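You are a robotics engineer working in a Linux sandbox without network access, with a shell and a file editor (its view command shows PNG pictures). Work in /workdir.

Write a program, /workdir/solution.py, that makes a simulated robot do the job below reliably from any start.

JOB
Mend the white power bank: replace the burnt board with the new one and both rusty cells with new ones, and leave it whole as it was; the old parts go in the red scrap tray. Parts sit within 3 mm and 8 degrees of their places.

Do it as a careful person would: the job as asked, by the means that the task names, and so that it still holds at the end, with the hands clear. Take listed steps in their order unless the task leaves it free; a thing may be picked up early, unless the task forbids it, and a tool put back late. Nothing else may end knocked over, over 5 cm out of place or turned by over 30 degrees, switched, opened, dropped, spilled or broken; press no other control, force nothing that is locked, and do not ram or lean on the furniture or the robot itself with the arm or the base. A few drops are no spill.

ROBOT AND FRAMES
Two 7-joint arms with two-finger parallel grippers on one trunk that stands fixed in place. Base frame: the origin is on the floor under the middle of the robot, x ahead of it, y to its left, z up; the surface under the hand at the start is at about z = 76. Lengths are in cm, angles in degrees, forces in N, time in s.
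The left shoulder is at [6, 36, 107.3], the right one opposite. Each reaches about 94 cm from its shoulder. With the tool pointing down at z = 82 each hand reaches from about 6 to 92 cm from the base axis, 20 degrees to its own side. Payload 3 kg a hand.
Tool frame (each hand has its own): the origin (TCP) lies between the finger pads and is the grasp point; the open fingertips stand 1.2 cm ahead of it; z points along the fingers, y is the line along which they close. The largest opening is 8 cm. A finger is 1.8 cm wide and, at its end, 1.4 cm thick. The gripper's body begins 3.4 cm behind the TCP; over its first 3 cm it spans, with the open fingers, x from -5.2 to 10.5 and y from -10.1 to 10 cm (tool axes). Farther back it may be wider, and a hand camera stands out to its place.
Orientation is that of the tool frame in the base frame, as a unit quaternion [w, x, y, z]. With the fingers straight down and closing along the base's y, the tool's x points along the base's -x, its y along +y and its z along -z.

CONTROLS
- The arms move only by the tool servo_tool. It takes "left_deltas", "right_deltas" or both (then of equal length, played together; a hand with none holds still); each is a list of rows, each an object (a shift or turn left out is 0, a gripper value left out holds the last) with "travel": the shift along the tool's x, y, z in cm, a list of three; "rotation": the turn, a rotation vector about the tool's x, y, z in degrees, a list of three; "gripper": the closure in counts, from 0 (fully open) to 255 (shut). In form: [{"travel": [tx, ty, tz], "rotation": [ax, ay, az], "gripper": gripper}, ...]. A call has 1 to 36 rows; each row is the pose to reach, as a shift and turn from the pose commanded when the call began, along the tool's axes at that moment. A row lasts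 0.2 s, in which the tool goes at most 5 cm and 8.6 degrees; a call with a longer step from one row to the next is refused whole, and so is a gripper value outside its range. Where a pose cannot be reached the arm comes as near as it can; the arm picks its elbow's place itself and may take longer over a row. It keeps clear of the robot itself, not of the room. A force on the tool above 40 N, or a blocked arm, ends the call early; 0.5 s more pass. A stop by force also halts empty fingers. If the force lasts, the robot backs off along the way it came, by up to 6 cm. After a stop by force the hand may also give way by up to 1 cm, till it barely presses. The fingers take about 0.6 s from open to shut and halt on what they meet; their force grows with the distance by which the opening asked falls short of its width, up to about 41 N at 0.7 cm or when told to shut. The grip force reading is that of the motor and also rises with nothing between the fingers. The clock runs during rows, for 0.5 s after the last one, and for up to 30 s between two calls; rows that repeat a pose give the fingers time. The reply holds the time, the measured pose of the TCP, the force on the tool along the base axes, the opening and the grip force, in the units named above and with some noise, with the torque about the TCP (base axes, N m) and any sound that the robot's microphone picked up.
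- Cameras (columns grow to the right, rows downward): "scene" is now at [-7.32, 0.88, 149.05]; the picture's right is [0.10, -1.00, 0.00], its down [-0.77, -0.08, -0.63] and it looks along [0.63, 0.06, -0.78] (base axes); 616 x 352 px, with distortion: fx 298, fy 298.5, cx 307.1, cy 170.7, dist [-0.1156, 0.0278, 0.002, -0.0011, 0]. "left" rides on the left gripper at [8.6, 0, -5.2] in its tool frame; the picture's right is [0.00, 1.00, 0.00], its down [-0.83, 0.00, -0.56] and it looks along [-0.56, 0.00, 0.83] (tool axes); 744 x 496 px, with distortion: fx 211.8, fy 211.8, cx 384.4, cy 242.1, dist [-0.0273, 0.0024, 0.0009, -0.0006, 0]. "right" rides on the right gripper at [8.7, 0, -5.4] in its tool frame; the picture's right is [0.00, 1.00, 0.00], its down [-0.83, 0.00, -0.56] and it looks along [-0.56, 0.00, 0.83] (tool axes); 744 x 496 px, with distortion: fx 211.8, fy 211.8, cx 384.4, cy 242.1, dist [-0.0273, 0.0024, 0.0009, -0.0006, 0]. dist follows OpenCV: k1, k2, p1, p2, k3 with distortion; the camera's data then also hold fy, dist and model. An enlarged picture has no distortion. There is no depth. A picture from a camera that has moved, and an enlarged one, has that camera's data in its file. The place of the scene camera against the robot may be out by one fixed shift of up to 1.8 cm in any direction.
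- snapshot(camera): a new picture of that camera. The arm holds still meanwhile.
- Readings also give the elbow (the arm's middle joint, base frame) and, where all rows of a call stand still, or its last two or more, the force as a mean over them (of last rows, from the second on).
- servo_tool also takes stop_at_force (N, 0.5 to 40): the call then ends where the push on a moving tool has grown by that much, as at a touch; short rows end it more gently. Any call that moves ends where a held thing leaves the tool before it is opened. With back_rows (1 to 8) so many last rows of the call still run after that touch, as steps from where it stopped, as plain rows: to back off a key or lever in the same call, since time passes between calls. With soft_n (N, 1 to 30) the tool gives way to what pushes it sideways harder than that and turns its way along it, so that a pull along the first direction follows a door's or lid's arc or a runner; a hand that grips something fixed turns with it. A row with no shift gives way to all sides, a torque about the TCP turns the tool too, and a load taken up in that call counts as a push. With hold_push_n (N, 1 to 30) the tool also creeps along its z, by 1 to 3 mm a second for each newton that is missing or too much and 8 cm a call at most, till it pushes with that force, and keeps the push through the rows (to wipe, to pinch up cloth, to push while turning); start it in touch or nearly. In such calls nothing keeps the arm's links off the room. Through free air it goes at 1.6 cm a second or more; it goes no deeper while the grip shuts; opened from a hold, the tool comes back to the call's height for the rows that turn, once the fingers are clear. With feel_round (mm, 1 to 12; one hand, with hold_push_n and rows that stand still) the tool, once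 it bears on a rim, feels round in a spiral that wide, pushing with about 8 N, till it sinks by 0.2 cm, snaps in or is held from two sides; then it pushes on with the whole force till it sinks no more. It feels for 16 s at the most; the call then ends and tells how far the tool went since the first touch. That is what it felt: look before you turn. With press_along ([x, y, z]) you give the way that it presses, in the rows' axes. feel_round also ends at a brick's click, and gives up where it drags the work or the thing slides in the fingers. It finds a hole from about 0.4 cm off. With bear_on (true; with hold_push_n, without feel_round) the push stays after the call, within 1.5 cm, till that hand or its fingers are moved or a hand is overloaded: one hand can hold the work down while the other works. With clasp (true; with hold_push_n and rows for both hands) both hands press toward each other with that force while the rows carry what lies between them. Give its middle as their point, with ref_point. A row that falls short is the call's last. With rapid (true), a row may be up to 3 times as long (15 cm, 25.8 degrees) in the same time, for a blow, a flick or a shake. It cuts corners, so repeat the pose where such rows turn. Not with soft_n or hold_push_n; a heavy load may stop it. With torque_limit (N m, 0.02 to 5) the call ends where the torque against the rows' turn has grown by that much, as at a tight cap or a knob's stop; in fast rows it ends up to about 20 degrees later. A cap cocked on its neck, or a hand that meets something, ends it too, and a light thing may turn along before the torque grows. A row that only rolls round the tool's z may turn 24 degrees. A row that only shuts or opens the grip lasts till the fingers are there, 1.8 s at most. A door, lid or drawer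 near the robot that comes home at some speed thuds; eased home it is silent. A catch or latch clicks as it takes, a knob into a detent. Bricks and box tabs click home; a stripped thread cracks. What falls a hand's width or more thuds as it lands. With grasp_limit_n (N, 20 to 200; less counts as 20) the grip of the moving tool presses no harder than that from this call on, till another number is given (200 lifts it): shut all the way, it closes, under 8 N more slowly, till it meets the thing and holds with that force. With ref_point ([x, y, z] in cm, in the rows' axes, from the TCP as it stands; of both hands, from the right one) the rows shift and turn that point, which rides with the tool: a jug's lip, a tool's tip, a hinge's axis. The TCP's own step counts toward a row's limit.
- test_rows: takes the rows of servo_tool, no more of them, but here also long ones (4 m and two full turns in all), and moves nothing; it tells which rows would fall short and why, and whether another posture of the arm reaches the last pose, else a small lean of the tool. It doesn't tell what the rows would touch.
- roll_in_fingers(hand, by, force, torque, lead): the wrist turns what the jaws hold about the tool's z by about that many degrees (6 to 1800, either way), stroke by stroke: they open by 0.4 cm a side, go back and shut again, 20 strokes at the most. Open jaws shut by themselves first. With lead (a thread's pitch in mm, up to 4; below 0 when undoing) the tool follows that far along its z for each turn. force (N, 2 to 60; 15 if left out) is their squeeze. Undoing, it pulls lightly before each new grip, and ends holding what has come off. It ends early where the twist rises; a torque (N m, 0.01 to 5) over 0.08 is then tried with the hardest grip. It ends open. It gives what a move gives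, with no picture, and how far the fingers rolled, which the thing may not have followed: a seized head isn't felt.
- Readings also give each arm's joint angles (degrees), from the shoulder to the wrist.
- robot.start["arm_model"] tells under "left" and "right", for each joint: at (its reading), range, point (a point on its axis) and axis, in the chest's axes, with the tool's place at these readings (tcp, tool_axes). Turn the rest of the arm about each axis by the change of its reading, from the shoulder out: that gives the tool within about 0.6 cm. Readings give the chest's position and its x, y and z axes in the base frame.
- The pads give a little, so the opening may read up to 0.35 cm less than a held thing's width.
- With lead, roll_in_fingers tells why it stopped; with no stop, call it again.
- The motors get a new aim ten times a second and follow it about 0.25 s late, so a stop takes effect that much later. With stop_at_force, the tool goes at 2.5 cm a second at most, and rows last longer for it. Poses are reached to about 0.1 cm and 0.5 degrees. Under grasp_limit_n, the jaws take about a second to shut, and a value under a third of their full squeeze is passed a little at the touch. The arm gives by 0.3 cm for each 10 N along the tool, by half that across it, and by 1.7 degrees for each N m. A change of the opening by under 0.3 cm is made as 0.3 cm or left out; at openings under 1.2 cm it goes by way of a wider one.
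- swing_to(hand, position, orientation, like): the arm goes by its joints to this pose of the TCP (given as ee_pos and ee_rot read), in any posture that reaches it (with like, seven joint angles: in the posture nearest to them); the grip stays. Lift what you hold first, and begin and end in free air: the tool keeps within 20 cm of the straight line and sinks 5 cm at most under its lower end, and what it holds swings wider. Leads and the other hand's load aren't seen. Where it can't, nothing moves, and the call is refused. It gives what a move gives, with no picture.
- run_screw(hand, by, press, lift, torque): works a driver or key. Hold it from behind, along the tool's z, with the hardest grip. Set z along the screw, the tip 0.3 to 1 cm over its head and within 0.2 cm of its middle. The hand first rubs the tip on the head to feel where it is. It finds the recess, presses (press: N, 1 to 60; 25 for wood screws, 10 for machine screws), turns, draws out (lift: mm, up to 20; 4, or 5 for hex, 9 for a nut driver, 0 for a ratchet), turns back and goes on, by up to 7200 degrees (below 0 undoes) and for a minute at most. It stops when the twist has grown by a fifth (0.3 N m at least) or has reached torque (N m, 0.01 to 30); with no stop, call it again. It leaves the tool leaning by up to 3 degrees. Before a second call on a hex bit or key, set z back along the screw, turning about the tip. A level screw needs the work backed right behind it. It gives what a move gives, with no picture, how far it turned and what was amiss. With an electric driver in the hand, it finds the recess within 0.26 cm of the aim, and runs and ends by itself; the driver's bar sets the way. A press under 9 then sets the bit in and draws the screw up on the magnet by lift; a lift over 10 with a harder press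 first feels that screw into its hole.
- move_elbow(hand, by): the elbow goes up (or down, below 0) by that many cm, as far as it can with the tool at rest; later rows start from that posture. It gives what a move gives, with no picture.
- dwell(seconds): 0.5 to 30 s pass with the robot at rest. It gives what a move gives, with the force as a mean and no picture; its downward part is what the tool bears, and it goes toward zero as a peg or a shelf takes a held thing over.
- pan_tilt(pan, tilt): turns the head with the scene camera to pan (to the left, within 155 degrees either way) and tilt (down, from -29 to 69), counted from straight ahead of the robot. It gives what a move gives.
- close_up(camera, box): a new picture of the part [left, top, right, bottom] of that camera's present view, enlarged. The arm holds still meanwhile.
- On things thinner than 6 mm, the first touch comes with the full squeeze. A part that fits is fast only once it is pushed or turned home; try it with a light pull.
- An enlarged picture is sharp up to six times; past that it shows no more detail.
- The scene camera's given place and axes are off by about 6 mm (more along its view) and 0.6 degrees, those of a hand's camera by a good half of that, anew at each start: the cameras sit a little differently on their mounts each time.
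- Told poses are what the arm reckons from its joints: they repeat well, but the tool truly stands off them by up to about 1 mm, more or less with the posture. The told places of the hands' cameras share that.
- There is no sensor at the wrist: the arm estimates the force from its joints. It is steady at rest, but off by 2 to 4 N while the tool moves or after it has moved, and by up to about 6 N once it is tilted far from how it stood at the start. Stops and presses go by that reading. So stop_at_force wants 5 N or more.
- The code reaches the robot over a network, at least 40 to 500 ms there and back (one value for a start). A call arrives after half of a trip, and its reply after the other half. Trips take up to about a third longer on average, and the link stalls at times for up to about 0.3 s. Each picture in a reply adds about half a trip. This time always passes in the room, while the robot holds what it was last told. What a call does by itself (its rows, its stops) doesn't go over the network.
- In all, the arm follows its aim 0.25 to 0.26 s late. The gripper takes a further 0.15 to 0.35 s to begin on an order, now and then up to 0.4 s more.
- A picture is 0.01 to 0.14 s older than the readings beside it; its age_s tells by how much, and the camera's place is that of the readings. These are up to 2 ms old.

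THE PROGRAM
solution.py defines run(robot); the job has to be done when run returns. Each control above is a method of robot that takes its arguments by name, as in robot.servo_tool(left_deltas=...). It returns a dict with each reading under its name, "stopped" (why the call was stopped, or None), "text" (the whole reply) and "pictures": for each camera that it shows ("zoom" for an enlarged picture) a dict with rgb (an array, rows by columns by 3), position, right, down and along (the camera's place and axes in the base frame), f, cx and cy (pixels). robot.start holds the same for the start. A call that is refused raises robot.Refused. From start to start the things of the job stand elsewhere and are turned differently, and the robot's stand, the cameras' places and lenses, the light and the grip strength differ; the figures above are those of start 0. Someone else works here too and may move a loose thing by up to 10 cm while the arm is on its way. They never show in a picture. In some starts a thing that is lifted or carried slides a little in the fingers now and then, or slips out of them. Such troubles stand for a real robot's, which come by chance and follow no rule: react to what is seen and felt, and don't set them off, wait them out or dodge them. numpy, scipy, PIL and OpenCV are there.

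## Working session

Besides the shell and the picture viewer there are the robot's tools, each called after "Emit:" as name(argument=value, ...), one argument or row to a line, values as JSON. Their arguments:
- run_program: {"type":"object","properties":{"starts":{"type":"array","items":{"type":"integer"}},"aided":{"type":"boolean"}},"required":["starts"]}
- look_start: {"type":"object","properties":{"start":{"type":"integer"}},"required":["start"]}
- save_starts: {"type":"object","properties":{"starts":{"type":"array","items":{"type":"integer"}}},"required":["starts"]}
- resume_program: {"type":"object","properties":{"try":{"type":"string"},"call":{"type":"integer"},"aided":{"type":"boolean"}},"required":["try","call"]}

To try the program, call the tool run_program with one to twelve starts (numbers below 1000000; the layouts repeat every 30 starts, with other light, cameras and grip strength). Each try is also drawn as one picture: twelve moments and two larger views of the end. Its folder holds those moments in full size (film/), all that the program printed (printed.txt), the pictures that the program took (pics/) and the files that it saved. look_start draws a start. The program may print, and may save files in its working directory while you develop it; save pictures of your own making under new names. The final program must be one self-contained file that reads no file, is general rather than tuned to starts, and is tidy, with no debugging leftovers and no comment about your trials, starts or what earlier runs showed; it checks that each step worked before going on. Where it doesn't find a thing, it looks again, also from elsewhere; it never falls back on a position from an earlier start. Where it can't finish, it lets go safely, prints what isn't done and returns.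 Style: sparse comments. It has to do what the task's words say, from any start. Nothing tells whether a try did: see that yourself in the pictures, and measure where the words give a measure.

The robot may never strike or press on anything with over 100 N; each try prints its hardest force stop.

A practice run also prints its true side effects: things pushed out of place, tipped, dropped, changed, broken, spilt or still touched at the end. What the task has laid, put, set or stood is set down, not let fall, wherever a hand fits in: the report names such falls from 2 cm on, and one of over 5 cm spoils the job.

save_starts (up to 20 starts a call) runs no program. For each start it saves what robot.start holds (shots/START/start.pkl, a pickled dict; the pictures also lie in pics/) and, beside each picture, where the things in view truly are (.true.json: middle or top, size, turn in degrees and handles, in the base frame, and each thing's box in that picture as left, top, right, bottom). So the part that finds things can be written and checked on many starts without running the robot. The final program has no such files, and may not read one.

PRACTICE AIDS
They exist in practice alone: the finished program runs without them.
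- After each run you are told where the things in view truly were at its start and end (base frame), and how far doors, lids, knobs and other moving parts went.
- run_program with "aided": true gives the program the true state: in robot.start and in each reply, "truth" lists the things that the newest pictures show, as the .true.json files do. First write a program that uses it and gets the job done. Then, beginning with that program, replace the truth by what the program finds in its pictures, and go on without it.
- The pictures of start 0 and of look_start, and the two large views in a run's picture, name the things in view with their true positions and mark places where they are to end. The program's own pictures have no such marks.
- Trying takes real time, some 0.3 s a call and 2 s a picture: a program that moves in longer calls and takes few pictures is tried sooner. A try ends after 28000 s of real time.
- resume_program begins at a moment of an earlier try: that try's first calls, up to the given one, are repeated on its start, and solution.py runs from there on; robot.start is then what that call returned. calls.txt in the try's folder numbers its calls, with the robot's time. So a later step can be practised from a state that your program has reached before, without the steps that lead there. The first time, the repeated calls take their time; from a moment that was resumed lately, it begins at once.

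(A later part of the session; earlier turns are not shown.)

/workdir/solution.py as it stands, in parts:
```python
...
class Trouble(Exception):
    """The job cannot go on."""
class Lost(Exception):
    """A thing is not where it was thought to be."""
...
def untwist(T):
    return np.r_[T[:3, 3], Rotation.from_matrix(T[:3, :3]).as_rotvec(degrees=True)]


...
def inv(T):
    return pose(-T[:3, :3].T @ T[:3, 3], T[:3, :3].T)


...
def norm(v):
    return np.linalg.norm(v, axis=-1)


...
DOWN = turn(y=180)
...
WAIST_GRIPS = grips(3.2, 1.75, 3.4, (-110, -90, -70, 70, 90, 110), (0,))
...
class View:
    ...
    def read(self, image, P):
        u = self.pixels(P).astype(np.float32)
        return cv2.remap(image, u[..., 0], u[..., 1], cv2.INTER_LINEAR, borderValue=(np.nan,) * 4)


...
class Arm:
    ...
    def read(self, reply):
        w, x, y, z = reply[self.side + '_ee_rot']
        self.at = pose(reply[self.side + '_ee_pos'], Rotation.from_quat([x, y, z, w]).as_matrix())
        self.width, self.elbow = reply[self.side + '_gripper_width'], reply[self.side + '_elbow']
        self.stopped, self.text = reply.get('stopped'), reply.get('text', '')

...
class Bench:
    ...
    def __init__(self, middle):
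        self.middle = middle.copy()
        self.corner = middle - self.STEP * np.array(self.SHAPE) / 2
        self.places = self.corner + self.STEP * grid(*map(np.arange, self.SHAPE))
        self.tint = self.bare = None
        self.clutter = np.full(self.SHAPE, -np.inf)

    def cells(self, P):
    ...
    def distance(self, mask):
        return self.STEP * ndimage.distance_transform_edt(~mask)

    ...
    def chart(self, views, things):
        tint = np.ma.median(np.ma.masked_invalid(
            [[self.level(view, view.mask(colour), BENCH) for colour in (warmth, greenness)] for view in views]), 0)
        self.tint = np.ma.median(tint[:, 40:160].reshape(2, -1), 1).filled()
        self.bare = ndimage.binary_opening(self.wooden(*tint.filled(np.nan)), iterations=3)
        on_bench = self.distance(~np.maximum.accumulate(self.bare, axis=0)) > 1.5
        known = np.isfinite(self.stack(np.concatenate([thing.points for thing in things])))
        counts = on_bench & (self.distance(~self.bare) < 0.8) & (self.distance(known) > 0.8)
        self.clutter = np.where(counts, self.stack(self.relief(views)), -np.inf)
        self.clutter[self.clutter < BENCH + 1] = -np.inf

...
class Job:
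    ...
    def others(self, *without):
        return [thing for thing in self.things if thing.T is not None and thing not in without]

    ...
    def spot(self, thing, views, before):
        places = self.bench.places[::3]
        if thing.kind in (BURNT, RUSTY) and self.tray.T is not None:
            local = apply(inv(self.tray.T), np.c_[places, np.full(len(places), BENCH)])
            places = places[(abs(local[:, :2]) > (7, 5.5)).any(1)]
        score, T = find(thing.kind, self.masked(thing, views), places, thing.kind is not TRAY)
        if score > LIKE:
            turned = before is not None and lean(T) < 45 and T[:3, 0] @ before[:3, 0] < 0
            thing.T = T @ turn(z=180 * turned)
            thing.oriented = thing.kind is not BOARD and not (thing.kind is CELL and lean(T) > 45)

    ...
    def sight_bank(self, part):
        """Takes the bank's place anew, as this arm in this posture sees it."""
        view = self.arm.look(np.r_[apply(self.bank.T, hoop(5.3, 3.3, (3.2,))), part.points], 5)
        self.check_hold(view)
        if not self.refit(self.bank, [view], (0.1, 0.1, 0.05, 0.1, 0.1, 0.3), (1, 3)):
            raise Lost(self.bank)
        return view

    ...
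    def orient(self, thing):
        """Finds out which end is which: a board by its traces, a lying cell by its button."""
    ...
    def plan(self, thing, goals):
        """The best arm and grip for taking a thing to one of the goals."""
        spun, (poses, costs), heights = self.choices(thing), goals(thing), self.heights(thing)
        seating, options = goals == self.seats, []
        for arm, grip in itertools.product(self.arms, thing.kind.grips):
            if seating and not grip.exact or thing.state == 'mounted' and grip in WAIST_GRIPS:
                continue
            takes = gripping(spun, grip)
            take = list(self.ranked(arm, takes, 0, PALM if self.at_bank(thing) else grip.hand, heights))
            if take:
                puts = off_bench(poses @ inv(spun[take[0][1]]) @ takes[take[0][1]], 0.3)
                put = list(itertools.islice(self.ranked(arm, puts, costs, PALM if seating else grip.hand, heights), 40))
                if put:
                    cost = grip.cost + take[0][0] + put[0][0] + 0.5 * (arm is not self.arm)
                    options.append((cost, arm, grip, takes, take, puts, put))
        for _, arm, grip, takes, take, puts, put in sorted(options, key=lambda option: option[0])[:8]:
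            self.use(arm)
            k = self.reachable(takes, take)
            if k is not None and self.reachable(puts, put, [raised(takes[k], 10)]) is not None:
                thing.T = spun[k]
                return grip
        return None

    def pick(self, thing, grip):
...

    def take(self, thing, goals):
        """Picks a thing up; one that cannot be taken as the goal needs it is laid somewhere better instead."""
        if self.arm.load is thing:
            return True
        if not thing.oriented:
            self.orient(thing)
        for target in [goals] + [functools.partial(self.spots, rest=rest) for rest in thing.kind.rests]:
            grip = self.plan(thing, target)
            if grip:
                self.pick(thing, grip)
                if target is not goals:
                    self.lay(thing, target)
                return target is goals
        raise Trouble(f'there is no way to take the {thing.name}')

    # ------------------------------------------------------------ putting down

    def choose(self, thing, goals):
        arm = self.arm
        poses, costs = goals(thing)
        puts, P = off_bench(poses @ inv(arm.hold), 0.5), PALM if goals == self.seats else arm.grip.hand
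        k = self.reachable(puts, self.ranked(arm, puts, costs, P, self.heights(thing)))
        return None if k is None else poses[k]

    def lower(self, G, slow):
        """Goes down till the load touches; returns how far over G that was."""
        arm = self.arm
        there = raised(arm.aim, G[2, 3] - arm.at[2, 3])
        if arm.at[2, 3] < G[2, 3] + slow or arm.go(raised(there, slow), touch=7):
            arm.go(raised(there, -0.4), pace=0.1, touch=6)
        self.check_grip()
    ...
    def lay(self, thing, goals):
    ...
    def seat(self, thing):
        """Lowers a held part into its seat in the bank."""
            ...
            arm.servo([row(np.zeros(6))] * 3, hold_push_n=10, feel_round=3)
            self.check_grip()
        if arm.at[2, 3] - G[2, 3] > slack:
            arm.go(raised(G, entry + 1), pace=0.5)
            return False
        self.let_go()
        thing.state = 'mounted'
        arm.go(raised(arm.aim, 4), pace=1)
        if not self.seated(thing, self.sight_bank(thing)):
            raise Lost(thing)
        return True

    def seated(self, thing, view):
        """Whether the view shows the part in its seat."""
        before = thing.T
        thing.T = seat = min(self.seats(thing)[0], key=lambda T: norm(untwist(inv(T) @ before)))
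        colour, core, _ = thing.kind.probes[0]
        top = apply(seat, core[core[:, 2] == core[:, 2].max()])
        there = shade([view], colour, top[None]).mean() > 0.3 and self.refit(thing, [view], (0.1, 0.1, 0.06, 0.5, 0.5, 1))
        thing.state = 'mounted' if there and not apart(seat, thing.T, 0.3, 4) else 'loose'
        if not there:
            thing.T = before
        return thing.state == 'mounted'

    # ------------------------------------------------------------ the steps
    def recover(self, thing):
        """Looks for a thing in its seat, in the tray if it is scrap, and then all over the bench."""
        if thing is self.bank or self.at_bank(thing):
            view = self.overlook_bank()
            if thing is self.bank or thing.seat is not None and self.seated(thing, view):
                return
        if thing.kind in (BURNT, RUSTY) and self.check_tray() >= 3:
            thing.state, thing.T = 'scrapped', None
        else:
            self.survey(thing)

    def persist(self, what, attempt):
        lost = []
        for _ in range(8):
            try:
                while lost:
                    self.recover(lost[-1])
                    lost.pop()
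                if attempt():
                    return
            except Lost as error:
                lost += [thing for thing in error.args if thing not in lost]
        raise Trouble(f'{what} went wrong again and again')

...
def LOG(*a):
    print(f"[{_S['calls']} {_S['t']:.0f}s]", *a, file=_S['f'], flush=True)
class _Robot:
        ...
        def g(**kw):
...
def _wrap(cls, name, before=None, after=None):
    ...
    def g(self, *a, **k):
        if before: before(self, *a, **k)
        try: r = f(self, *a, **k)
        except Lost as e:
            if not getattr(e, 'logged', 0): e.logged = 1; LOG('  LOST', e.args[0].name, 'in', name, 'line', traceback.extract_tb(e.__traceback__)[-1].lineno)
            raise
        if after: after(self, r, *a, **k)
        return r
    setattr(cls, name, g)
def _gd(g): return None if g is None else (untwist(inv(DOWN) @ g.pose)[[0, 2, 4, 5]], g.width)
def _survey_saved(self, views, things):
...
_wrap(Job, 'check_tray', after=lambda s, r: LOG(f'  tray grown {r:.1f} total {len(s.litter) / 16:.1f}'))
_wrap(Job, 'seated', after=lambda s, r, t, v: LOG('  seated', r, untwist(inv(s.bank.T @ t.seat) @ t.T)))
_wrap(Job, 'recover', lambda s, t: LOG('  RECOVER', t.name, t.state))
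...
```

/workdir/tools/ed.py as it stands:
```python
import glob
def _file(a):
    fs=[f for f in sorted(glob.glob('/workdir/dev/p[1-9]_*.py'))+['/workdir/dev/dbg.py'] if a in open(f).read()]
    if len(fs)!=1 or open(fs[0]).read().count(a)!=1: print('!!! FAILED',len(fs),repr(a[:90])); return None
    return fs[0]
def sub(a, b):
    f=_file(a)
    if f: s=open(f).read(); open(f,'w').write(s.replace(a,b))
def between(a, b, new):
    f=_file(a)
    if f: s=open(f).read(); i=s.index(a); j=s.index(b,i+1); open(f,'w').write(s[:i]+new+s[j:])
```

View /workdir/pics/m.png

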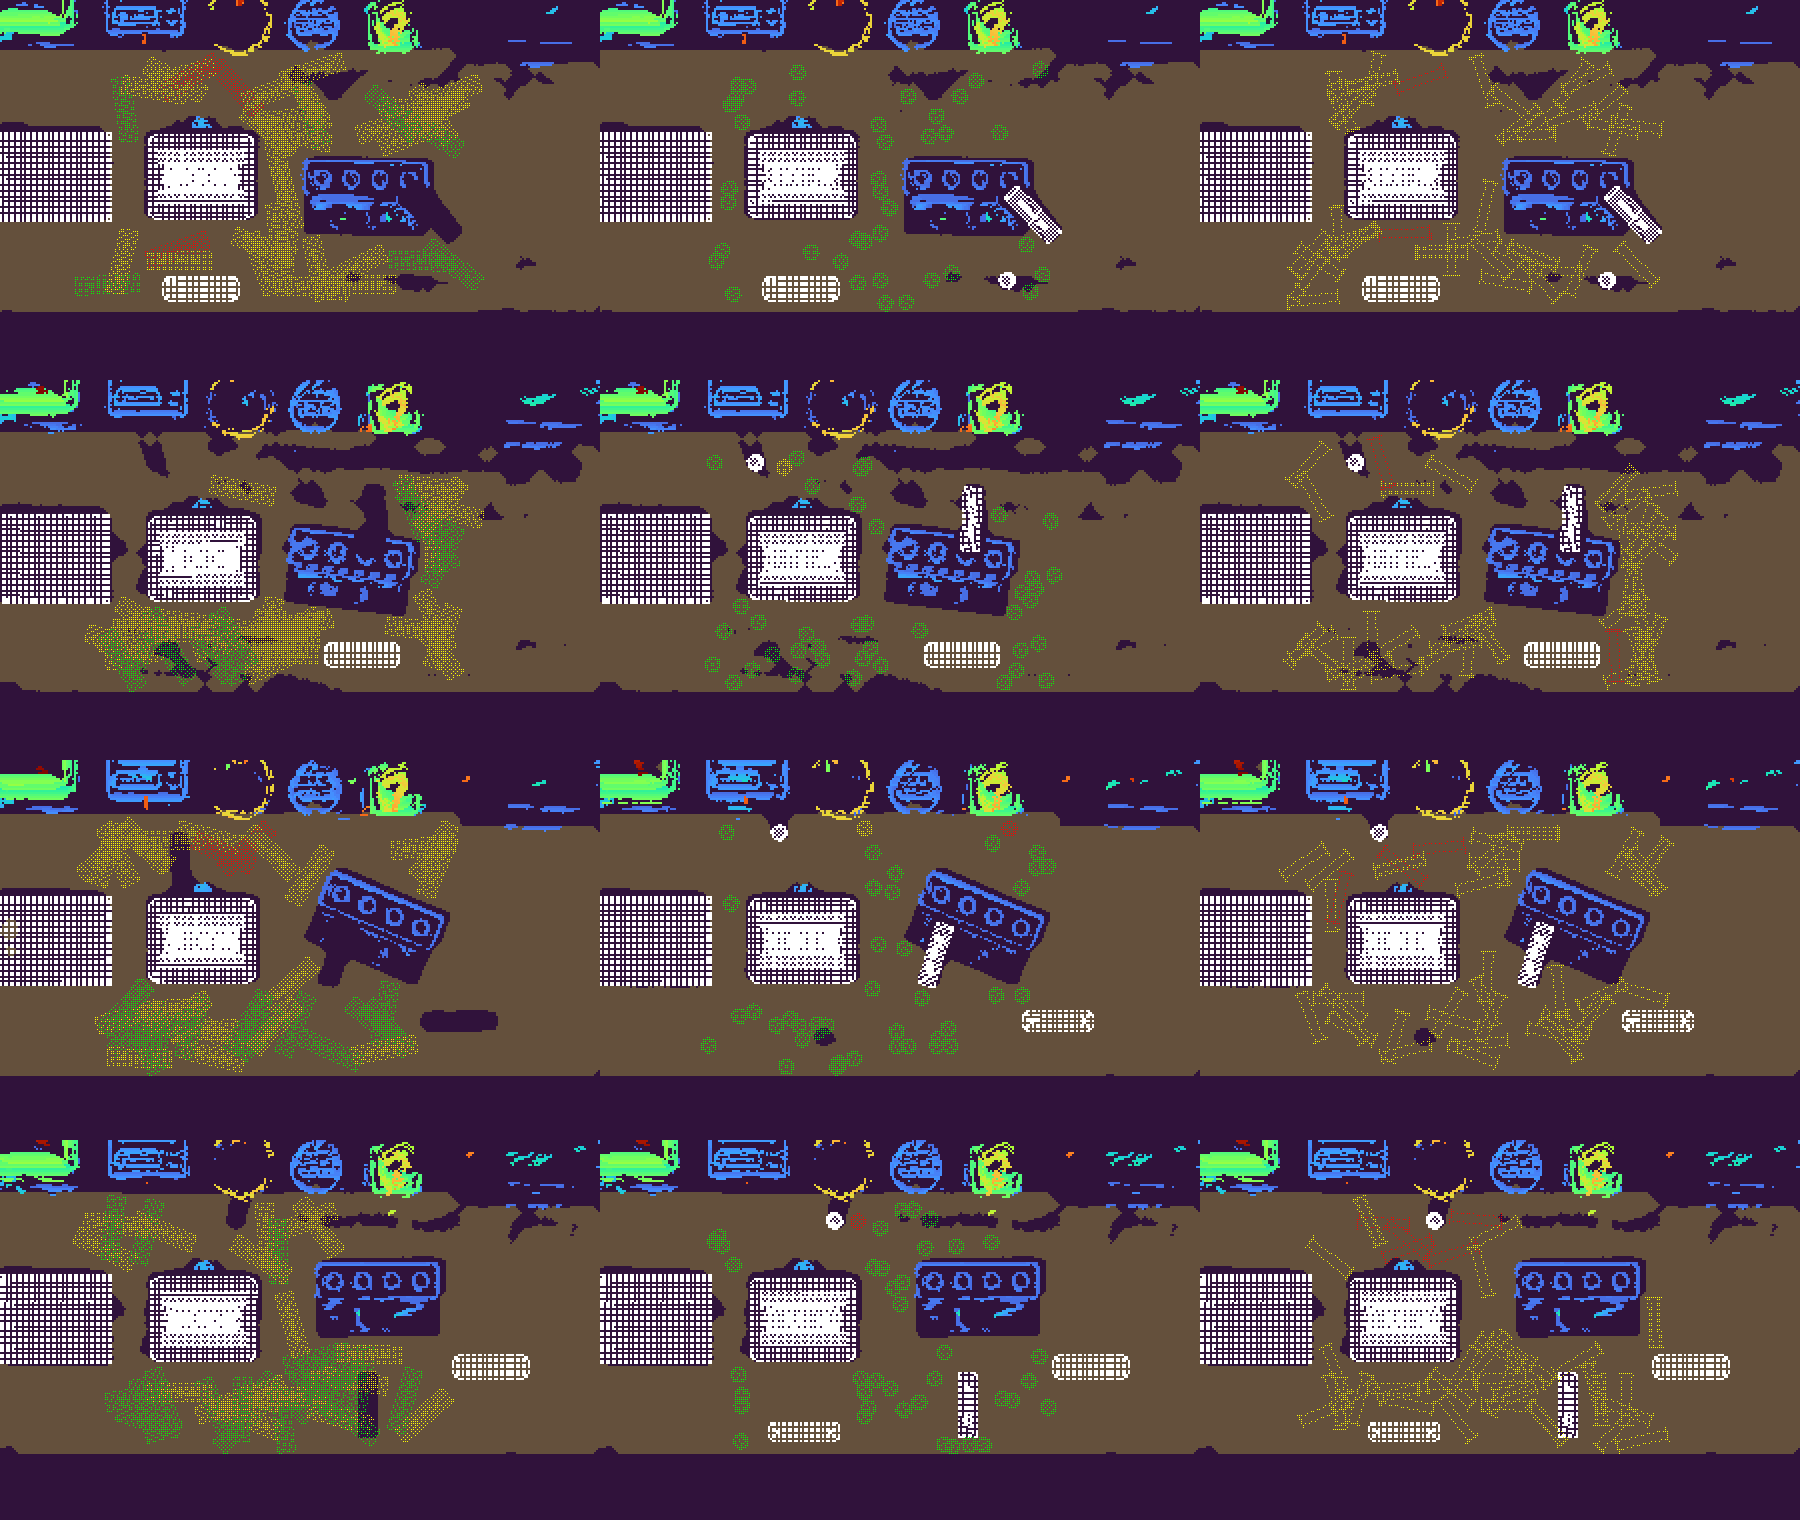

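```bash
cd /workdir && python - <<'E'
exec(open('tools/ed.py').read())
sub("""            if seating and not grip.exact or thing.state == 'mounted' and grip in WAIST_GRIPS:
""","""            if seating and not grip.exact:
""")
between("    def take(self, thing, goals):","    # ------------------------------------------------------------ putting down",'''    def take(self, thing, goals):
        """Picks a thing up as the goals need it; else moves it or a neighbour to a better place and returns False."""
        if self.arm.load is thing:
            return True
        if not thing.oriented:
            self.orient(thing)
        grip = self.plan(thing, goals)
        if grip:
            self.pick(thing, grip)
            return True
        loose = [other for other in self.others(thing, self.tray) if other.state == 'loose']
        for other in sorted([thing, *loose], key=lambda other: norm(other.centre - thing.centre)):
            if norm(other.centre - thing.centre) < 14 and self.move_aside(other):
                return False
        raise Trouble(f'there is no way to take the {thing.name}')

    def move_aside(self, thing):
        if not thing.oriented:
            self.orient(thing)
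        for rest in thing.kind.rests:
            goals = functools.partial(self.spots, rest=rest)
            grip = self.plan(thing, goals)
            if grip:
                self.pick(thing, grip)
                if not self.lay(thing, goals):
                    raise Trouble(f'there is no room for the {thing.name}')
                return True
        return False

''')
sub("""        self.tint = self.bare = None
""","""        self.tint = self.bare = None
        self.top = np.ones(self.SHAPE, bool)
""")
sub("""        on_bench = self.distance(~np.maximum.accumulate(self.bare, axis=0)) > 1.5
""","""        self.top = np.maximum.accumulate(self.bare, axis=0)
""")
sub("counts = on_bench & (self.distance","counts = (self.distance(~self.top) > 1.5) & (self.distance")
sub("places = self.bench.places[::3]","places = self.bench.places[self.bench.top.ravel()][::3]")
sub("""        if not self.seated(thing, self.sight_bank(thing)):
            raise Lost(thing)
        return True

    def seated(self, thing, view):
        \"\"\"Whether the view shows the part in its seat.\"\"\"
""","""        if not self.find_at_seat(thing, self.sight_bank(thing)):
            raise Lost(thing)
        return thing.state == 'mounted'

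    def find_at_seat(self, thing, view):
        \"\"\"Whether the view shows the part at its seat; it counts as mounted only if it sits right.\"\"\"
""")
sub("""            thing.T = before
        return thing.state == 'mounted'
""","""            thing.T = before
        return there
""")
sub("thing.seat is not None and self.seated(thing, view)","thing.seat is not None and self.find_at_seat(thing, view)")
sub("_wrap(Job, 'seated', after=lambda s, r, t, v: LOG('  seated', r,","_wrap(Job, 'find_at_seat', after=lambda s, r, t, v: LOG('  seated', r and t.state == 'mounted', r,")
sub("""        for _ in range(8):
            try:""","""        for _ in range(12):
            try:""")
sub("(untwist(inv(DOWN) @ g.pose)[[0, 2, 4, 5]], g.width)","(untwist(inv(DOWN) @ g.pose)[[0, 2, 4, 5]], g.width, g.skew)")
E
tools/mk.sh; cat tools/mk.sh; python -c "
import ast;ast.parse(open('solution.py').read())"; cat tools/sm.py
```

```text
#!/bin/bash
# mk.sh [RESUME tuple] [LAST] [extra file]
cd /workdir; cat dev/p[1-9]_*.py dev/dbg.py $3 > solution.py; echo "RESUME = ${1:-None}; LAST = ${2:-99}" >> solution.py; python -c "import ast;ast.parse(open('solution.py').read())"
import sys,re,glob
# one compact paragraph for each run
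for r in sys.argv[1:]:
    for d in (sorted(glob.glob(f'/workdir/runs/{r}_start*')) if re.fullmatch(r'0\d\d',r) else [sorted(glob.glob(f'/workdir/runs/*_start{r}'))[-1]]):
        L=open(d+'/log.txt').read().split('\n'); out=[]; k=0; npl={}
        for l in L:
            m=re.search(r'STEP (\d+)',l)
            if m: k=int(m[1]); continue
            b=re.sub(r'^\[(\d+) \d+s\] *',r'@\1 ',l); b=re.sub(r' +',' ',b).replace('array','').replace('[ ','[')
            m=re.search(r'share (\S+)',l); s=re.search(r'lower short (\S+)',l); p=re.search(r' plan ',l)
            if p: npl[k]=npl.get(k,0)+1
            bad=(m and float(m[1])<0.5) or re.search(r'LOST|RECOVER|Trouble:|Error|hold False|seated False|choose None|camera False|feel_round|test_rows|traces|button_up|Refused',l) \
                or (s and abs(float(s[1]))>0.3 and k!=13) or ('STOP' in l and not re.search(r'heard: (pop|snap)|STOP: None \[\]',l) and not ("'stop_at_force': 6" in l and 'as much as was asked' in l and 'heard' not in l)) or (p and npl[k]>1) or (' find ' in l and k>0)
            if bad: out.append(f'  s{k} '+re.sub(r'stopped in (row \d+) \(\w+ hand\): the force on the tool changed by as much as was asked;.*?(\[)',r'touch \1 \2',b)[:190])
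        print('==',d.split('/')[-1],'last step',k,L[-2][:14],'snap' if any('snap' in l for l in L) else 'NO SNAP'); print('\n'.join(out[:int(40)]))
```

Emit:
run_program(
  starts=[61,70,89,78,79,84,62,65],
  aided=true,
)

```text
start 61: the program ran to its end; ended at 525 s after 333 calls; force stops 0; side effects: none; picture: runs/023_start61/film.png
truly, at the start (base frame, cm): green cell middle [37.0, -19.6, 79.2], turned -151.0 degrees; green cell middle [60.7, -10.4, 79.2], turned 21.0 degrees; new board middle [45.2, -22.9, 77.5], turned -137.0 degrees; white outer shell middle [50.0, 6.0, 83.5], turned -90.0 degrees; burnt board middle [50.0, 6.0, 86.4], turned -90.0 degrees; scrap top [50.0, 24.5, 76.4], turned -90.0 degrees; alcohol dish middle [69.0, -18.0, 84.4], slid to -0.0 (shut 0.0, open 0.7); red scrap tray middle [50.0, 24.5, 77.2], turned -90.0 degrees; alcohol dispenser middle [69.0, -18.0, 79.7], turned 90.0 degrees; warming plate key middle [68.6, 25.2, 79.3], slid to -0.0 (shut 0.0, open 0.2); warming plate dial middle [68.0, 30.8, 79.1], turned to -90.0 degrees (shut -90.0, open 90.0); new parts stand middle [47.4, -14.5, 76.7], turned -91.0 degrees; blue bench vice middle [50.9, 6.0, 78.0], turned -90.0 degrees; glue tin lid middle [69.0, -8.0, 77.7], turned 90.0 degrees; warming plate middle [75.3, 33.0, 79.7], turned -90.0 degrees; tin of ultraviolet glue middle [69.0, -8.0, 77.0], turned 90.0 degrees
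truly, at the end (base frame, cm): green cell middle [50.0, 9.2, 82.0], turned -165.0 degrees; green cell middle [50.0, 5.0, 82.0], turned 30.0 degrees; orange cell spacer middle [50.0, 6.0, 85.6], turned -90.0 degrees; new board middle [50.0, 6.0, 86.4], turned -90.0 degrees; white outer shell middle [50.0, 6.0, 83.5], turned -90.0 degrees; burnt board middle [49.9, 27.0, 77.0], turned 1.0 degrees; rusty cell middle [50.3, 29.9, 77.3], turned -93.0 degrees; rusty cell middle [48.5, 20.4, 77.3], turned 105.0 degrees; scrap top [50.1, 24.9, 76.4], turned -89.0 degrees; red scrap tray middle [50.1, 24.9, 77.2], turned -89.0 degrees; ultraviolet lamp box key middle [68.7, 53.0, 77.9], slid to -0.0 (shut 0.0, open 0.2); warming plate dial middle [68.0, 30.8, 79.1], turned to -90.0 degrees (shut -90.0, open 90.0); ultraviolet box lid middle [75.1, 60.0, 82.1], turned to -0.0 degrees (shut 0.0, open 100.0); blue back cover middle [71.5, -40.1, 76.1], turned -2.0 degrees; warming plate key middle [68.6, 25.2, 79.3], slid to -0.0 (shut 0.0, open 0.2)
truly, parts that move: alcohol dish slides from 0 (shut) to 7 (open) mm: -0 at the start, -0 to -0 on the way, -0 at the end; warming plate key slides from 0 (shut) to 2 (open) mm: -0 at the start, -0 to -0 on the way, -0 at the end; warming plate dial turns from -90 (shut) to 90 (open) degrees: -90 at the start, -90 to -90 on the way, -90 at the end; screen cleaner spray trigger turns from 0 (shut) to 20 (open) degrees: -0 at the start, -0 to -0 on the way, -0 at the end; ultraviolet lamp box key slides from 0 (shut) to 2 (open) mm: -0 at the start, -0 to -0 on the way, -0 at the end; cell charger key slides from 0 (shut) to 2 (open) mm: -0 at the start, -0 to -0 on the way, -0 at the end; ultraviolet box lid turns from 0 (shut)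 to 100 (open) degrees: -0 at the start, -0 to -0 on the way, -0 at the end
The power bank is mended and the old parts are in the scrap tray.

start 70: the program ran to its end; ended at 567 s after 369 calls; force stops 0; side effects: none; picture: runs/023_start70/film.png
truly, at the start (base frame, cm): green cell middle [59.7, -11.6, 79.2], turned 15.0 degrees; green cell middle [40.4, -12.6, 79.2], turned -56.0 degrees; new board middle [62.5, -21.8, 76.6], turned -98.0 degrees; white outer shell middle [50.0, 1.0, 83.5], turned -90.0 degrees; burnt board middle [50.0, 1.0, 86.4], turned -90.0 degrees; scrap top [50.0, 19.5, 76.4], turned -90.0 degrees; alcohol dish middle [69.0, -23.0, 84.4], slid to -0.0 (shut 0.0, open 0.7); alcohol dispenser middle [69.0, -23.0, 79.7], turned 90.0 degrees; red scrap tray middle [50.0, 19.5, 77.2], turned -90.0 degrees; glue tin lid middle [69.0, -13.0, 77.7], turned 90.0 degrees; screen cleaner spray trigger middle [83.6, -2.5, 94.0], turned to -0.0 degrees (shut 0.0, open 20.0); warming plate dial middle [68.0, 25.8, 79.1], turned to -90.0 degrees (shut -90.0, open 90.0); new parts stand middle [49.6, -17.5, 76.7], turned -90.0 degrees; tin of ultraviolet glue middle [69.0, -13.0, 77.0], turned 90.0 degrees; warming plate key middle [68.6, 20.2, 79.3], slid to -0.0 (shut 0.0, open 0.2); glue brush middle [77.0, -17.1, 76.6], turned 96.0 degrees
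truly, at the end (base frame, cm): green cell middle [50.0, 4.1, 82.0], turned 26.0 degrees; green cell middle [50.0, -0.1, 82.0], turned -37.0 degrees; orange cell spacer middle [50.0, 1.0, 85.6], turned -90.0 degrees; new board middle [50.0, 1.0, 86.4], turned -90.0 degrees; white outer shell middle [50.0, 1.0, 83.5], turned -90.0 degrees; burnt board middle [49.9, 21.6, 77.0], turned 0.0 degrees; rusty cell middle [50.5, 24.3, 77.3], turned 91.0 degrees; rusty cell middle [49.1, 14.7, 77.3], turned -91.0 degrees; scrap top [49.9, 19.6, 76.4], turned -90.0 degrees; ultraviolet lamp box key middle [68.7, 48.0, 77.9], slid to -0.0 (shut 0.0, open 0.2); ultraviolet box lid middle [75.1, 55.0, 82.1], turned to -0.0 degrees (shut 0.0, open 100.0); red scrap tray middle [49.9, 19.6, 77.2], turned -90.0 degrees; blue back cover middle [71.5, -45.1, 76.1], turned -2.0 degrees; alcohol dish middle [69.0, -23.0, 84.4], slid to -0.0 (shut 0.0, open 0.7); new parts stand middle [49.6, -17.5, 76.7], turned -90.0 degrees; warming plate dial middle [68.0, 25.8, 79.1], turned to -90.0 degrees (shut -90.0, open 90.0)
truly, parts that move: alcohol dish slides from 0 (shut) to 7 (open) mm: -0 at the start, -0 to -0 on the way, -0 at the end; screen cleaner spray trigger turns from 0 (shut) to 20 (open) degrees: -0 at the start, -0 to -0 on the way, -0 at the end; warming plate dial turns from -90 (shut) to 90 (open) degrees: -90 at the start, -90 to -90 on the way, -90 at the end; warming plate key slides from 0 (shut) to 2 (open) mm: -0 at the start, -0 to -0 on the way, -0 at the end; ultraviolet lamp box key slides from 0 (shut) to 2 (open) mm: -0 at the start, -0 to -0 on the way, -0 at the end; ultraviolet box lid turns from 0 (shut) to 100 (open) degrees: -0 at the start, -0 to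 -0 on the way, -0 at the end; cell charger key slides from 0 (shut) to 2 (open) mm: -0 at the start, -0 to -0 on the way, -0 at the end
The power bank is mended and the old parts are in the scrap tray.

start 89: the program ran to its end; ended at 413 s after 259 calls; force stops 0; side effects: none; picture: runs/023_start89/film.png
truly, at the start (base frame, cm): green cell middle [54.6, 1.2, 76.9], turned -149.0 degrees; green cell middle [70.5, -9.0, 79.2], turned 53.0 degrees; new board middle [49.2, -1.6, 76.6], turned 125.0 degrees; white outer shell middle [60.0, 11.0, 83.5], turned -90.0 degrees; burnt board middle [60.0, 11.0, 86.4], turned -90.0 degrees; scrap top [60.0, 29.5, 76.4], turned -90.0 degrees; new parts stand middle [60.9, -9.6, 76.7], turned -92.0 degrees; alcohol dish middle [79.0, -13.0, 84.4], slid to -0.0 (shut 0.0, open 0.7); red scrap tray middle [60.0, 29.5, 77.2], turned -90.0 degrees; blue bench vice middle [60.9, 11.0, 78.0], turned -90.0 degrees; alcohol dispenser middle [79.0, -13.0, 79.7], turned 90.0 degrees; glue tin lid middle [79.0, -3.0, 77.7], turned 90.0 degrees; tin of ultraviolet glue middle [79.0, -3.0, 77.0], turned 90.0 degrees; warming plate dial middle [78.0, 35.8, 79.1], turned to -90.0 degrees (shut -90.0, open 90.0); warming plate key middle [78.6, 30.2, 79.3], slid to -0.0 (shut 0.0, open 0.2); tool pot middle [79.5, 6.2, 80.9], turned 90.0 degrees
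truly, at the end (base frame, cm): green cell middle [72.0, -24.7, 76.9], turned -88.0 degrees; green cell middle [60.0, 12.0, 82.0], turned -90.0 degrees; green cell middle [70.5, -9.0, 79.2], turned 53.0 degrees; green cell middle [60.0, 7.9, 82.0], turned -90.0 degrees; orange cell spacer middle [46.0, 15.0, 76.7], turned -90.0 degrees; new board middle [49.2, -1.6, 76.6], turned 125.0 degrees; white outer shell middle [50.0, -17.0, 79.8], turned -90.0 degrees; burnt board middle [60.0, 26.9, 77.0], turned 1.0 degrees; rusty cell middle [59.1, 33.7, 77.3], turned -104.0 degrees; rusty cell middle [58.8, 23.8, 77.3], turned 86.0 degrees; scrap top [59.9, 28.9, 76.4], turned -89.0 degrees; red scrap tray middle [59.9, 28.9, 77.2], turned -89.0 degrees
truly, parts that move: alcohol dish slides from 0 (shut) to 7 (open) mm: -0 at the start, -0 to -0 on the way, -0 at the end; warming plate dial turns from -90 (shut) to 90 (open) degrees: -90 at the start, -90 to -90 on the way, -90 at the end; warming plate key slides from 0 (shut) to 2 (open) mm: -0 at the start, -0 to -0 on the way, -0 at the end; screen cleaner spray trigger turns from 0 (shut) to 20 (open) degrees: -0 at the start, -0 to -0 on the way, -0 at the end; cell charger key slides from 0 (shut) to 2 (open) mm: -0 at the start, -0 to -0 on the way, -0 at the end; ultraviolet lamp box key slides from 0 (shut) to 2 (open) mm: -0 at the start, -0 to -0 on the way, -0 at the end; ultraviolet box lid turns from 0 (shut) to 100 (open) degrees: -0 at the start, -0 to -0 on the way, -0 at the end
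Stopped: there is no way to take the new cell. Not done: fitting the first new cell, fitting the second new cell, putting the spacer back, fitting the new board, putting the shell back, pressing the shell home.

start 78: the program ran to its end; ended at 684 s after 363 calls; force stops 0; side effects: none; picture: runs/023_start78/film.png
truly, at the start (base frame, cm): green cell middle [37.7, -9.7, 79.2], turned 145.0 degrees; green cell middle [42.2, -11.7, 76.9], turned 92.0 degrees; new board middle [61.8, -7.5, 76.6], turned 107.0 degrees; white outer shell middle [50.0, 11.0, 83.5], turned -90.0 degrees; burnt board middle [50.0, 11.0, 86.4], turned -90.0 degrees; scrap top [50.0, 29.5, 76.4], turned -90.0 degrees; alcohol dish middle [69.0, -13.0, 84.4], slid to -0.0 (shut 0.0, open 0.7); alcohol dispenser middle [69.0, -13.0, 79.7], turned 90.0 degrees; screen cleaner spray trigger middle [83.6, 7.5, 94.0], turned to -0.0 degrees (shut 0.0, open 20.0); red scrap tray middle [50.0, 29.5, 77.2], turned -90.0 degrees; glue tin lid middle [69.0, -3.0, 77.7], turned 90.0 degrees; tin of ultraviolet glue middle [69.0, -3.0, 77.0], turned 90.0 degrees; tool pot middle [69.5, 6.2, 80.9], turned 90.0 degrees; screen cleaner spray middle [80.5, 7.5, 87.2], turned -180.0 degrees; new parts stand middle [50.0, -4.6, 76.7], turned -90.0 degrees; glue brush middle [77.0, -7.1, 76.6], turned 96.0 degrees
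truly, at the end (base frame, cm): green cell middle [50.0, 14.2, 82.0], turned 123.0 degrees; green cell middle [50.0, 10.0, 82.0], turned 117.0 degrees; orange cell spacer middle [50.0, 11.1, 85.6], turned -90.0 degrees; new board middle [50.0, 11.1, 86.4], turned -90.0 degrees; white outer shell middle [50.0, 11.0, 83.5], turned -90.0 degrees; burnt board middle [50.3, 31.2, 77.0], turned 0.0 degrees; rusty cell middle [48.6, 25.2, 77.3], turned -89.0 degrees; rusty cell middle [49.8, 33.6, 77.3], turned 86.0 degrees; scrap top [50.2, 29.1, 76.4], turned -90.0 degrees; red scrap tray middle [50.2, 29.1, 77.2], turned -90.0 degrees; warming plate dial middle [68.0, 35.8, 79.1], turned to -90.0 degrees (shut -90.0, open 90.0); ultraviolet lamp box key middle [68.7, 58.0, 77.9], slid to -0.0 (shut 0.0, open 0.2); warming plate key middle [68.6, 30.2, 79.3], slid to -0.0 (shut 0.0, open 0.2); flex cable end middle [68.5, -66.0, 77.9], turned to -0.0 degrees (shut -100.0, open 100.0); warming plate middle [75.3, 38.0, 79.7], turned -90.0 degrees; blue back cover middle [71.5, -35.1, 76.1], turned -2.0 degrees
truly, parts that move: alcohol dish slides from 0 (shut) to 7 (open) mm: -0 at the start, -0 to -0 on the way, -0 at the end; screen cleaner spray trigger turns from 0 (shut) to 20 (open) degrees: -0 at the start, -0 to -0 on the way, -0 at the end; warming plate dial turns from -90 (shut) to 90 (open) degrees: -90 at the start, -90 to -90 on the way, -90 at the end; ultraviolet lamp box key slides from 0 (shut) to 2 (open) mm: -0 at the start, -0 to -0 on the way, -0 at the end; warming plate key slides from 0 (shut) to 2 (open) mm: -0 at the start, -0 to -0 on the way, -0 at the end; cell charger key slides from 0 (shut) to 2 (open) mm: -0 at the start, -0 to -0 on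 the way, -0 at the end; flex cable end turns from -100 (shut) to 100 (open) degrees: -0 at the start, -0 to -0 on the way, -0 at the end; ultraviolet box lid turns from 0 (shut) to 100 (open) degrees: -0 at the start, -0 to -0 on the way, -0 at the end
The power bank is mended and the old parts are in the scrap tray.

start 79: the program ran to its end; ended at 510 s after 325 calls; force stops 0; side effects: none; picture: runs/023_start79/film.png
truly, at the start (base frame, cm): green cell middle [60.7, -25.1, 79.6], turned -51.0 degrees; green cell middle [72.5, -7.9, 79.2], turned 54.0 degrees; new board middle [49.3, -24.5, 76.6], turned 179.0 degrees; white outer shell middle [60.0, -4.0, 83.5], turned -90.0 degrees; burnt board middle [60.0, -4.0, 86.4], turned -90.0 degrees; scrap top [60.0, 14.5, 76.4], turned -90.0 degrees; red scrap tray middle [60.0, 14.5, 77.2], turned -90.0 degrees; new parts stand middle [62.5, -25.7, 76.7], turned -90.0 degrees; blue bench vice middle [60.9, -4.0, 78.0], turned -90.0 degrees; alcohol dish middle [79.0, -28.0, 84.4], slid to -0.0 (shut 0.0, open 0.7); warming plate dial middle [78.0, 20.8, 79.1], turned to -90.0 degrees (shut -90.0, open 90.0); warming plate key middle [78.6, 15.2, 79.3], slid to -0.0 (shut 0.0, open 0.2); tool pot middle [79.5, -8.8, 80.9], turned 90.0 degrees; alcohol dispenser middle [79.0, -28.0, 79.7], turned 90.0 degrees; glue tin lid middle [79.0, -18.0, 77.7], turned 90.0 degrees; tin of ultraviolet glue middle [79.0, -18.0, 77.0], turned 90.0 degrees
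truly, at the end (base frame, cm): green cell middle [60.0, -5.0, 82.0], turned -43.0 degrees; green cell middle [60.0, -0.9, 82.0], turned -38.0 degrees; orange cell spacer middle [60.1, -4.0, 85.6], turned -90.0 degrees; new board middle [60.1, -4.1, 86.4], turned -90.0 degrees; white outer shell middle [60.0, -4.0, 83.5], turned -90.0 degrees; burnt board middle [60.0, 16.6, 77.0], turned 0.0 degrees; rusty cell middle [58.6, 19.9, 77.3], turned -86.0 degrees; rusty cell middle [58.8, 9.8, 77.3], turned 89.0 degrees; scrap top [59.9, 14.5, 76.4], turned -90.0 degrees; new parts stand middle [62.5, -25.7, 76.7], turned -90.0 degrees
truly, parts that move: alcohol dish slides from 0 (shut) to 7 (open) mm: -0 at the start, -0 to -0 on the way, -0 at the end; warming plate dial turns from -90 (shut) to 90 (open) degrees: -90 at the start, -90 to -90 on the way, -90 at the end; warming plate key slides from 0 (shut) to 2 (open) mm: -0 at the start, -0 to -0 on the way, -0 at the end; screen cleaner spray trigger turns from 0 (shut) to 20 (open) degrees: -0 at the start, -0 to -0 on the way, -0 at the end; cell charger key slides from 0 (shut) to 2 (open) mm: -0 at the start, -0 to -0 on the way, -0 at the end; ultraviolet lamp box key slides from 0 (shut) to 2 (open) mm: -0 at the start, -0 to -0 on the way, -0 at the end
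The power bank is mended and the old parts are in the scrap tray.

start 84: the program ran to its end; ended at 339 s after 182 calls; force stops 0; side effects: none; picture: runs/023_start84/film.png
truly, at the start (base frame, cm): green cell middle [35.2, -19.9, 76.9], turned 90.0 degrees; green cell middle [58.7, -22.8, 79.2], turned -23.0 degrees; new board middle [41.1, -30.6, 77.6], turned 137.0 degrees; white outer shell middle [50.0, -4.0, 83.5], turned -90.0 degrees; burnt board middle [50.0, -4.0, 86.4], turned -90.0 degrees; scrap top [50.0, 14.5, 76.4], turned -90.0 degrees; warming plate dial middle [68.0, 20.8, 79.1], turned to -90.0 degrees (shut -90.0, open 90.0); alcohol dish middle [69.0, -28.0, 84.4], slid to -0.0 (shut 0.0, open 0.7); warming plate key middle [68.6, 15.2, 79.3], slid to -0.0 (shut 0.0, open 0.2); warming plate middle [75.3, 23.0, 79.7], turned -90.0 degrees; red scrap tray middle [50.0, 14.5, 77.2], turned -90.0 degrees; alcohol dispenser middle [69.0, -28.0, 79.7], turned 90.0 degrees; ultraviolet lamp box key middle [68.7, 43.0, 77.9], slid to -0.0 (shut 0.0, open 0.2); glue tin lid middle [69.0, -18.0, 77.7], turned 90.0 degrees; screen cleaner spray trigger middle [83.6, -7.5, 94.0], turned to -0.0 degrees (shut 0.0, open 20.0); tin of ultraviolet glue middle [69.0, -18.0, 77.0], turned 90.0 degrees
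truly, at the end (base frame, cm): green cell middle [35.1, -19.9, 76.9], turned 90.0 degrees; green cell middle [50.0, -2.9, 82.0], turned -90.0 degrees; green cell middle [58.7, -22.8, 79.2], turned -23.0 degrees; green cell middle [50.0, -7.1, 82.0], turned -90.0 degrees; orange cell spacer middle [54.2, -40.1, 76.7], turned -90.0 degrees; new board middle [41.1, -30.6, 77.6], turned 137.0 degrees; white outer shell middle [36.0, -2.0, 79.8], turned -90.0 degrees; burnt board middle [49.9, 12.5, 77.0], turned -180.0 degrees; rusty cell middle [50.3, 9.7, 77.3], turned -90.0 degrees; rusty cell middle [50.5, 18.9, 77.3], turned 105.0 degrees; scrap top [50.0, 14.5, 76.4], turned -90.0 degrees; new parts stand middle [44.1, -25.9, 76.7], turned -92.0 degrees; ultraviolet lamp box key middle [68.7, 43.0, 77.9], slid to -0.0 (shut 0.0, open 0.2); alcohol dish middle [69.0, -28.0, 84.4], slid to -0.0 (shut 0.0, open 0.7); ultraviolet box lid middle [75.1, 50.0, 82.1], turned to -0.0 degrees (shut 0.0, open 100.0); blue back cover middle [71.5, -50.1, 76.1], turned -2.0 degrees
truly, parts that move: warming plate dial turns from -90 (shut) to 90 (open) degrees: -90 at the start, -90 to -90 on the way, -90 at the end; alcohol dish slides from 0 (shut) to 7 (open) mm: -0 at the start, -0 to -0 on the way, -0 at the end; warming plate key slides from 0 (shut) to 2 (open) mm: -0 at the start, -0 to -0 on the way, -0 at the end; ultraviolet lamp box key slides from 0 (shut) to 2 (open) mm: -0 at the start, -0 to -0 on the way, -0 at the end; screen cleaner spray trigger turns from 0 (shut) to 20 (open) degrees: -0 at the start, -0 to -0 on the way, -0 at the end; ultraviolet box lid turns from 0 (shut) to 100 (open) degrees: -0 at the start, -0 to -0 on the way, -0 at the end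; cell charger key slides from 0 (shut) to 2 (open) mm: -0 at the start, -0 to -0 on the way, -0 at the end
Stopped: the left arm is held up. Not done: fitting the first new cell, fitting the second new cell, putting the spacer back, fitting the new board, putting the shell back, pressing the shell home.

start 62: the program ran to its end; ended at 563 s after 353 calls; force stops 0; side effects: none; picture: runs/023_start62/film.png
truly, at the start (base frame, cm): green cell middle [43.6, -19.8, 79.2], turned 134.0 degrees; green cell middle [52.0, -27.6, 79.6], turned 114.0 degrees; new board middle [44.4, -7.4, 76.6], turned 35.0 degrees; white outer shell middle [55.0, -4.0, 83.5], turned -90.0 degrees; burnt board middle [55.0, -4.0, 86.4], turned -90.0 degrees; scrap top [55.0, 14.5, 76.4], turned -90.0 degrees; new parts stand middle [56.0, -23.5, 76.7], turned -120.0 degrees; alcohol dish middle [74.0, -28.0, 84.4], slid to -0.0 (shut 0.0, open 0.7); alcohol dispenser middle [74.0, -28.0, 79.7], turned 90.0 degrees; red scrap tray middle [55.0, 14.5, 77.2], turned -90.0 degrees; warming plate dial middle [73.0, 20.8, 79.1], turned to -90.0 degrees (shut -90.0, open 90.0); warming plate key middle [73.6, 15.2, 79.3], slid to -0.0 (shut 0.0, open 0.2); glue tin lid middle [74.0, -18.0, 77.7], turned 90.0 degrees; warming plate middle [80.3, 23.0, 79.7], turned -90.0 degrees; tin of ultraviolet glue middle [74.0, -18.0, 77.0], turned 90.0 degrees; blue bench vice middle [55.9, -4.0, 78.0], turned -90.0 degrees
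truly, at the end (base frame, cm): green cell middle [55.0, -0.8, 82.0], turned 122.0 degrees; green cell middle [55.0, -5.1, 82.0], turned 129.0 degrees; orange cell spacer middle [55.0, -4.0, 85.6], turned -90.0 degrees; new board middle [55.0, -4.0, 86.4], turned -90.0 degrees; white outer shell middle [55.0, -4.0, 83.5], turned -90.0 degrees; burnt board middle [55.0, 12.2, 77.0], turned 0.0 degrees; rusty cell middle [54.3, 18.8, 77.3], turned -105.0 degrees; rusty cell middle [54.8, 9.4, 77.3], turned -87.0 degrees; scrap top [55.0, 14.2, 76.4], turned -90.0 degrees; new parts stand middle [56.0, -23.5, 76.7], turned -120.0 degrees; ultraviolet lamp box key middle [73.7, 43.0, 77.9], slid to -0.0 (shut 0.0, open 0.2); alcohol dish middle [74.0, -28.0, 84.4], slid to -0.0 (shut 0.0, open 0.7)
truly, parts that move: alcohol dish slides from 0 (shut) to 7 (open) mm: -0 at the start, -0 to -0 on the way, -0 at the end; warming plate dial turns from -90 (shut) to 90 (open) degrees: -90 at the start, -90 to -90 on the way, -90 at the end; warming plate key slides from 0 (shut) to 2 (open) mm: -0 at the start, -0 to -0 on the way, -0 at the end; ultraviolet lamp box key slides from 0 (shut) to 2 (open) mm: -0 at the start, -0 to -0 on the way, -0 at the end; screen cleaner spray trigger turns from 0 (shut) to 20 (open) degrees: -0 at the start, -0 to -0 on the way, -0 at the end; cell charger key slides from 0 (shut) to 2 (open) mm: -0 at the start, -0 to -0 on the way, -0 at the end; ultraviolet box lid turns from 0 (shut) to 100 (open) degrees: -0 at the start, -0 to -0 on the way, -0 at the end
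The power bank is mended and the old parts are in the scrap tray.

start 65: the program ran to its end; ended at 830 s after 365 calls; force stops 0; side effects: none; picture: runs/023_start65/film.png
truly, at the start (base frame, cm): green cell middle [63.6, -19.8, 79.2], turned -117.0 degrees; green cell middle [42.3, -18.4, 79.2], turned 54.0 degrees; new board middle [54.1, -12.6, 77.9], turned -152.0 degrees; white outer shell middle [55.0, 1.0, 83.5], turned -90.0 degrees; burnt board middle [55.0, 1.0, 86.4], turned -90.0 degrees; scrap top [55.0, 19.5, 76.4], turned -90.0 degrees; warming plate key middle [73.6, 20.2, 79.3], slid to -0.0 (shut 0.0, open 0.2); warming plate dial middle [73.0, 25.8, 79.1], turned to -90.0 degrees (shut -90.0, open 90.0); alcohol dish middle [74.0, -23.0, 84.4], slid to -0.0 (shut 0.0, open 0.7); warming plate middle [80.3, 28.0, 79.7], turned -90.0 degrees; red scrap tray middle [55.0, 19.5, 77.2], turned -90.0 degrees; alcohol dispenser middle [74.0, -23.0, 79.7], turned 90.0 degrees; cell charger key middle [75.2, 4.7, 78.6], slid to -0.0 (shut 0.0, open 0.2); new parts stand middle [53.8, -18.9, 76.7], turned -96.0 degrees; cell charger middle [80.3, 8.0, 77.4], turned -90.0 degrees; screen cleaner spray trigger middle [88.6, -2.5, 94.0], turned to -0.0 degrees (shut 0.0, open 20.0)
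truly, at the end (base frame, cm): green cell middle [63.6, -19.8, 79.2], turned -117.0 degrees; green cell middle [55.0, 2.0, 82.0], turned -79.0 degrees; green cell middle [45.0, -29.0, 76.9], turned 29.0 degrees; green cell middle [55.0, -2.1, 82.0], turned -90.0 degrees; orange cell spacer middle [47.1, 37.0, 76.7], turned -90.0 degrees; new board middle [54.1, -12.6, 77.9], turned -152.0 degrees; white outer shell middle [41.0, 1.0, 79.8], turned -90.0 degrees; burnt board middle [55.0, 16.9, 77.0], turned 0.0 degrees; rusty cell middle [55.1, 22.9, 77.3], turned -119.0 degrees; rusty cell middle [55.5, 13.9, 77.3], turned -93.0 degrees; scrap top [54.9, 18.9, 76.4], turned -89.0 degrees; ultraviolet lamp box key middle [73.7, 48.0, 77.9], slid to -0.0 (shut 0.0, open 0.2); red scrap tray middle [54.9, 18.9, 77.2], turned -89.0 degrees; new parts stand middle [53.8, -18.9, 76.7], turned -96.0 degrees
truly, parts that move: warming plate key slides from 0 (shut) to 2 (open) mm: -0 at the start, -0 to -0 on the way, -0 at the end; warming plate dial turns from -90 (shut) to 90 (open) degrees: -90 at the start, -90 to -90 on the way, -90 at the end; alcohol dish slides from 0 (shut) to 7 (open) mm: -0 at the start, -0 to -0 on the way, -0 at the end; cell charger key slides from 0 (shut) to 2 (open) mm: -0 at the start, -0 to -0 on the way, -0 at the end; screen cleaner spray trigger turns from 0 (shut) to 20 (open) degrees: -0 at the start, -0 to -0 on the way, -0 at the end; ultraviolet lamp box key slides from 0 (shut) to 2 (open) mm: -0 at the start, -0 to -0 on the way, -0 at the end; ultraviolet box lid turns from 0 (shut) to 100 (open) degrees: -0 at the start, -0 to -0 on the way, -0 at the end
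Stopped: fitting the new cell went wrong again and again. Not done: fitting the first new cell, fitting the second new cell, putting the spacer back, fitting the new board, putting the shell back, pressing the shell home.
```

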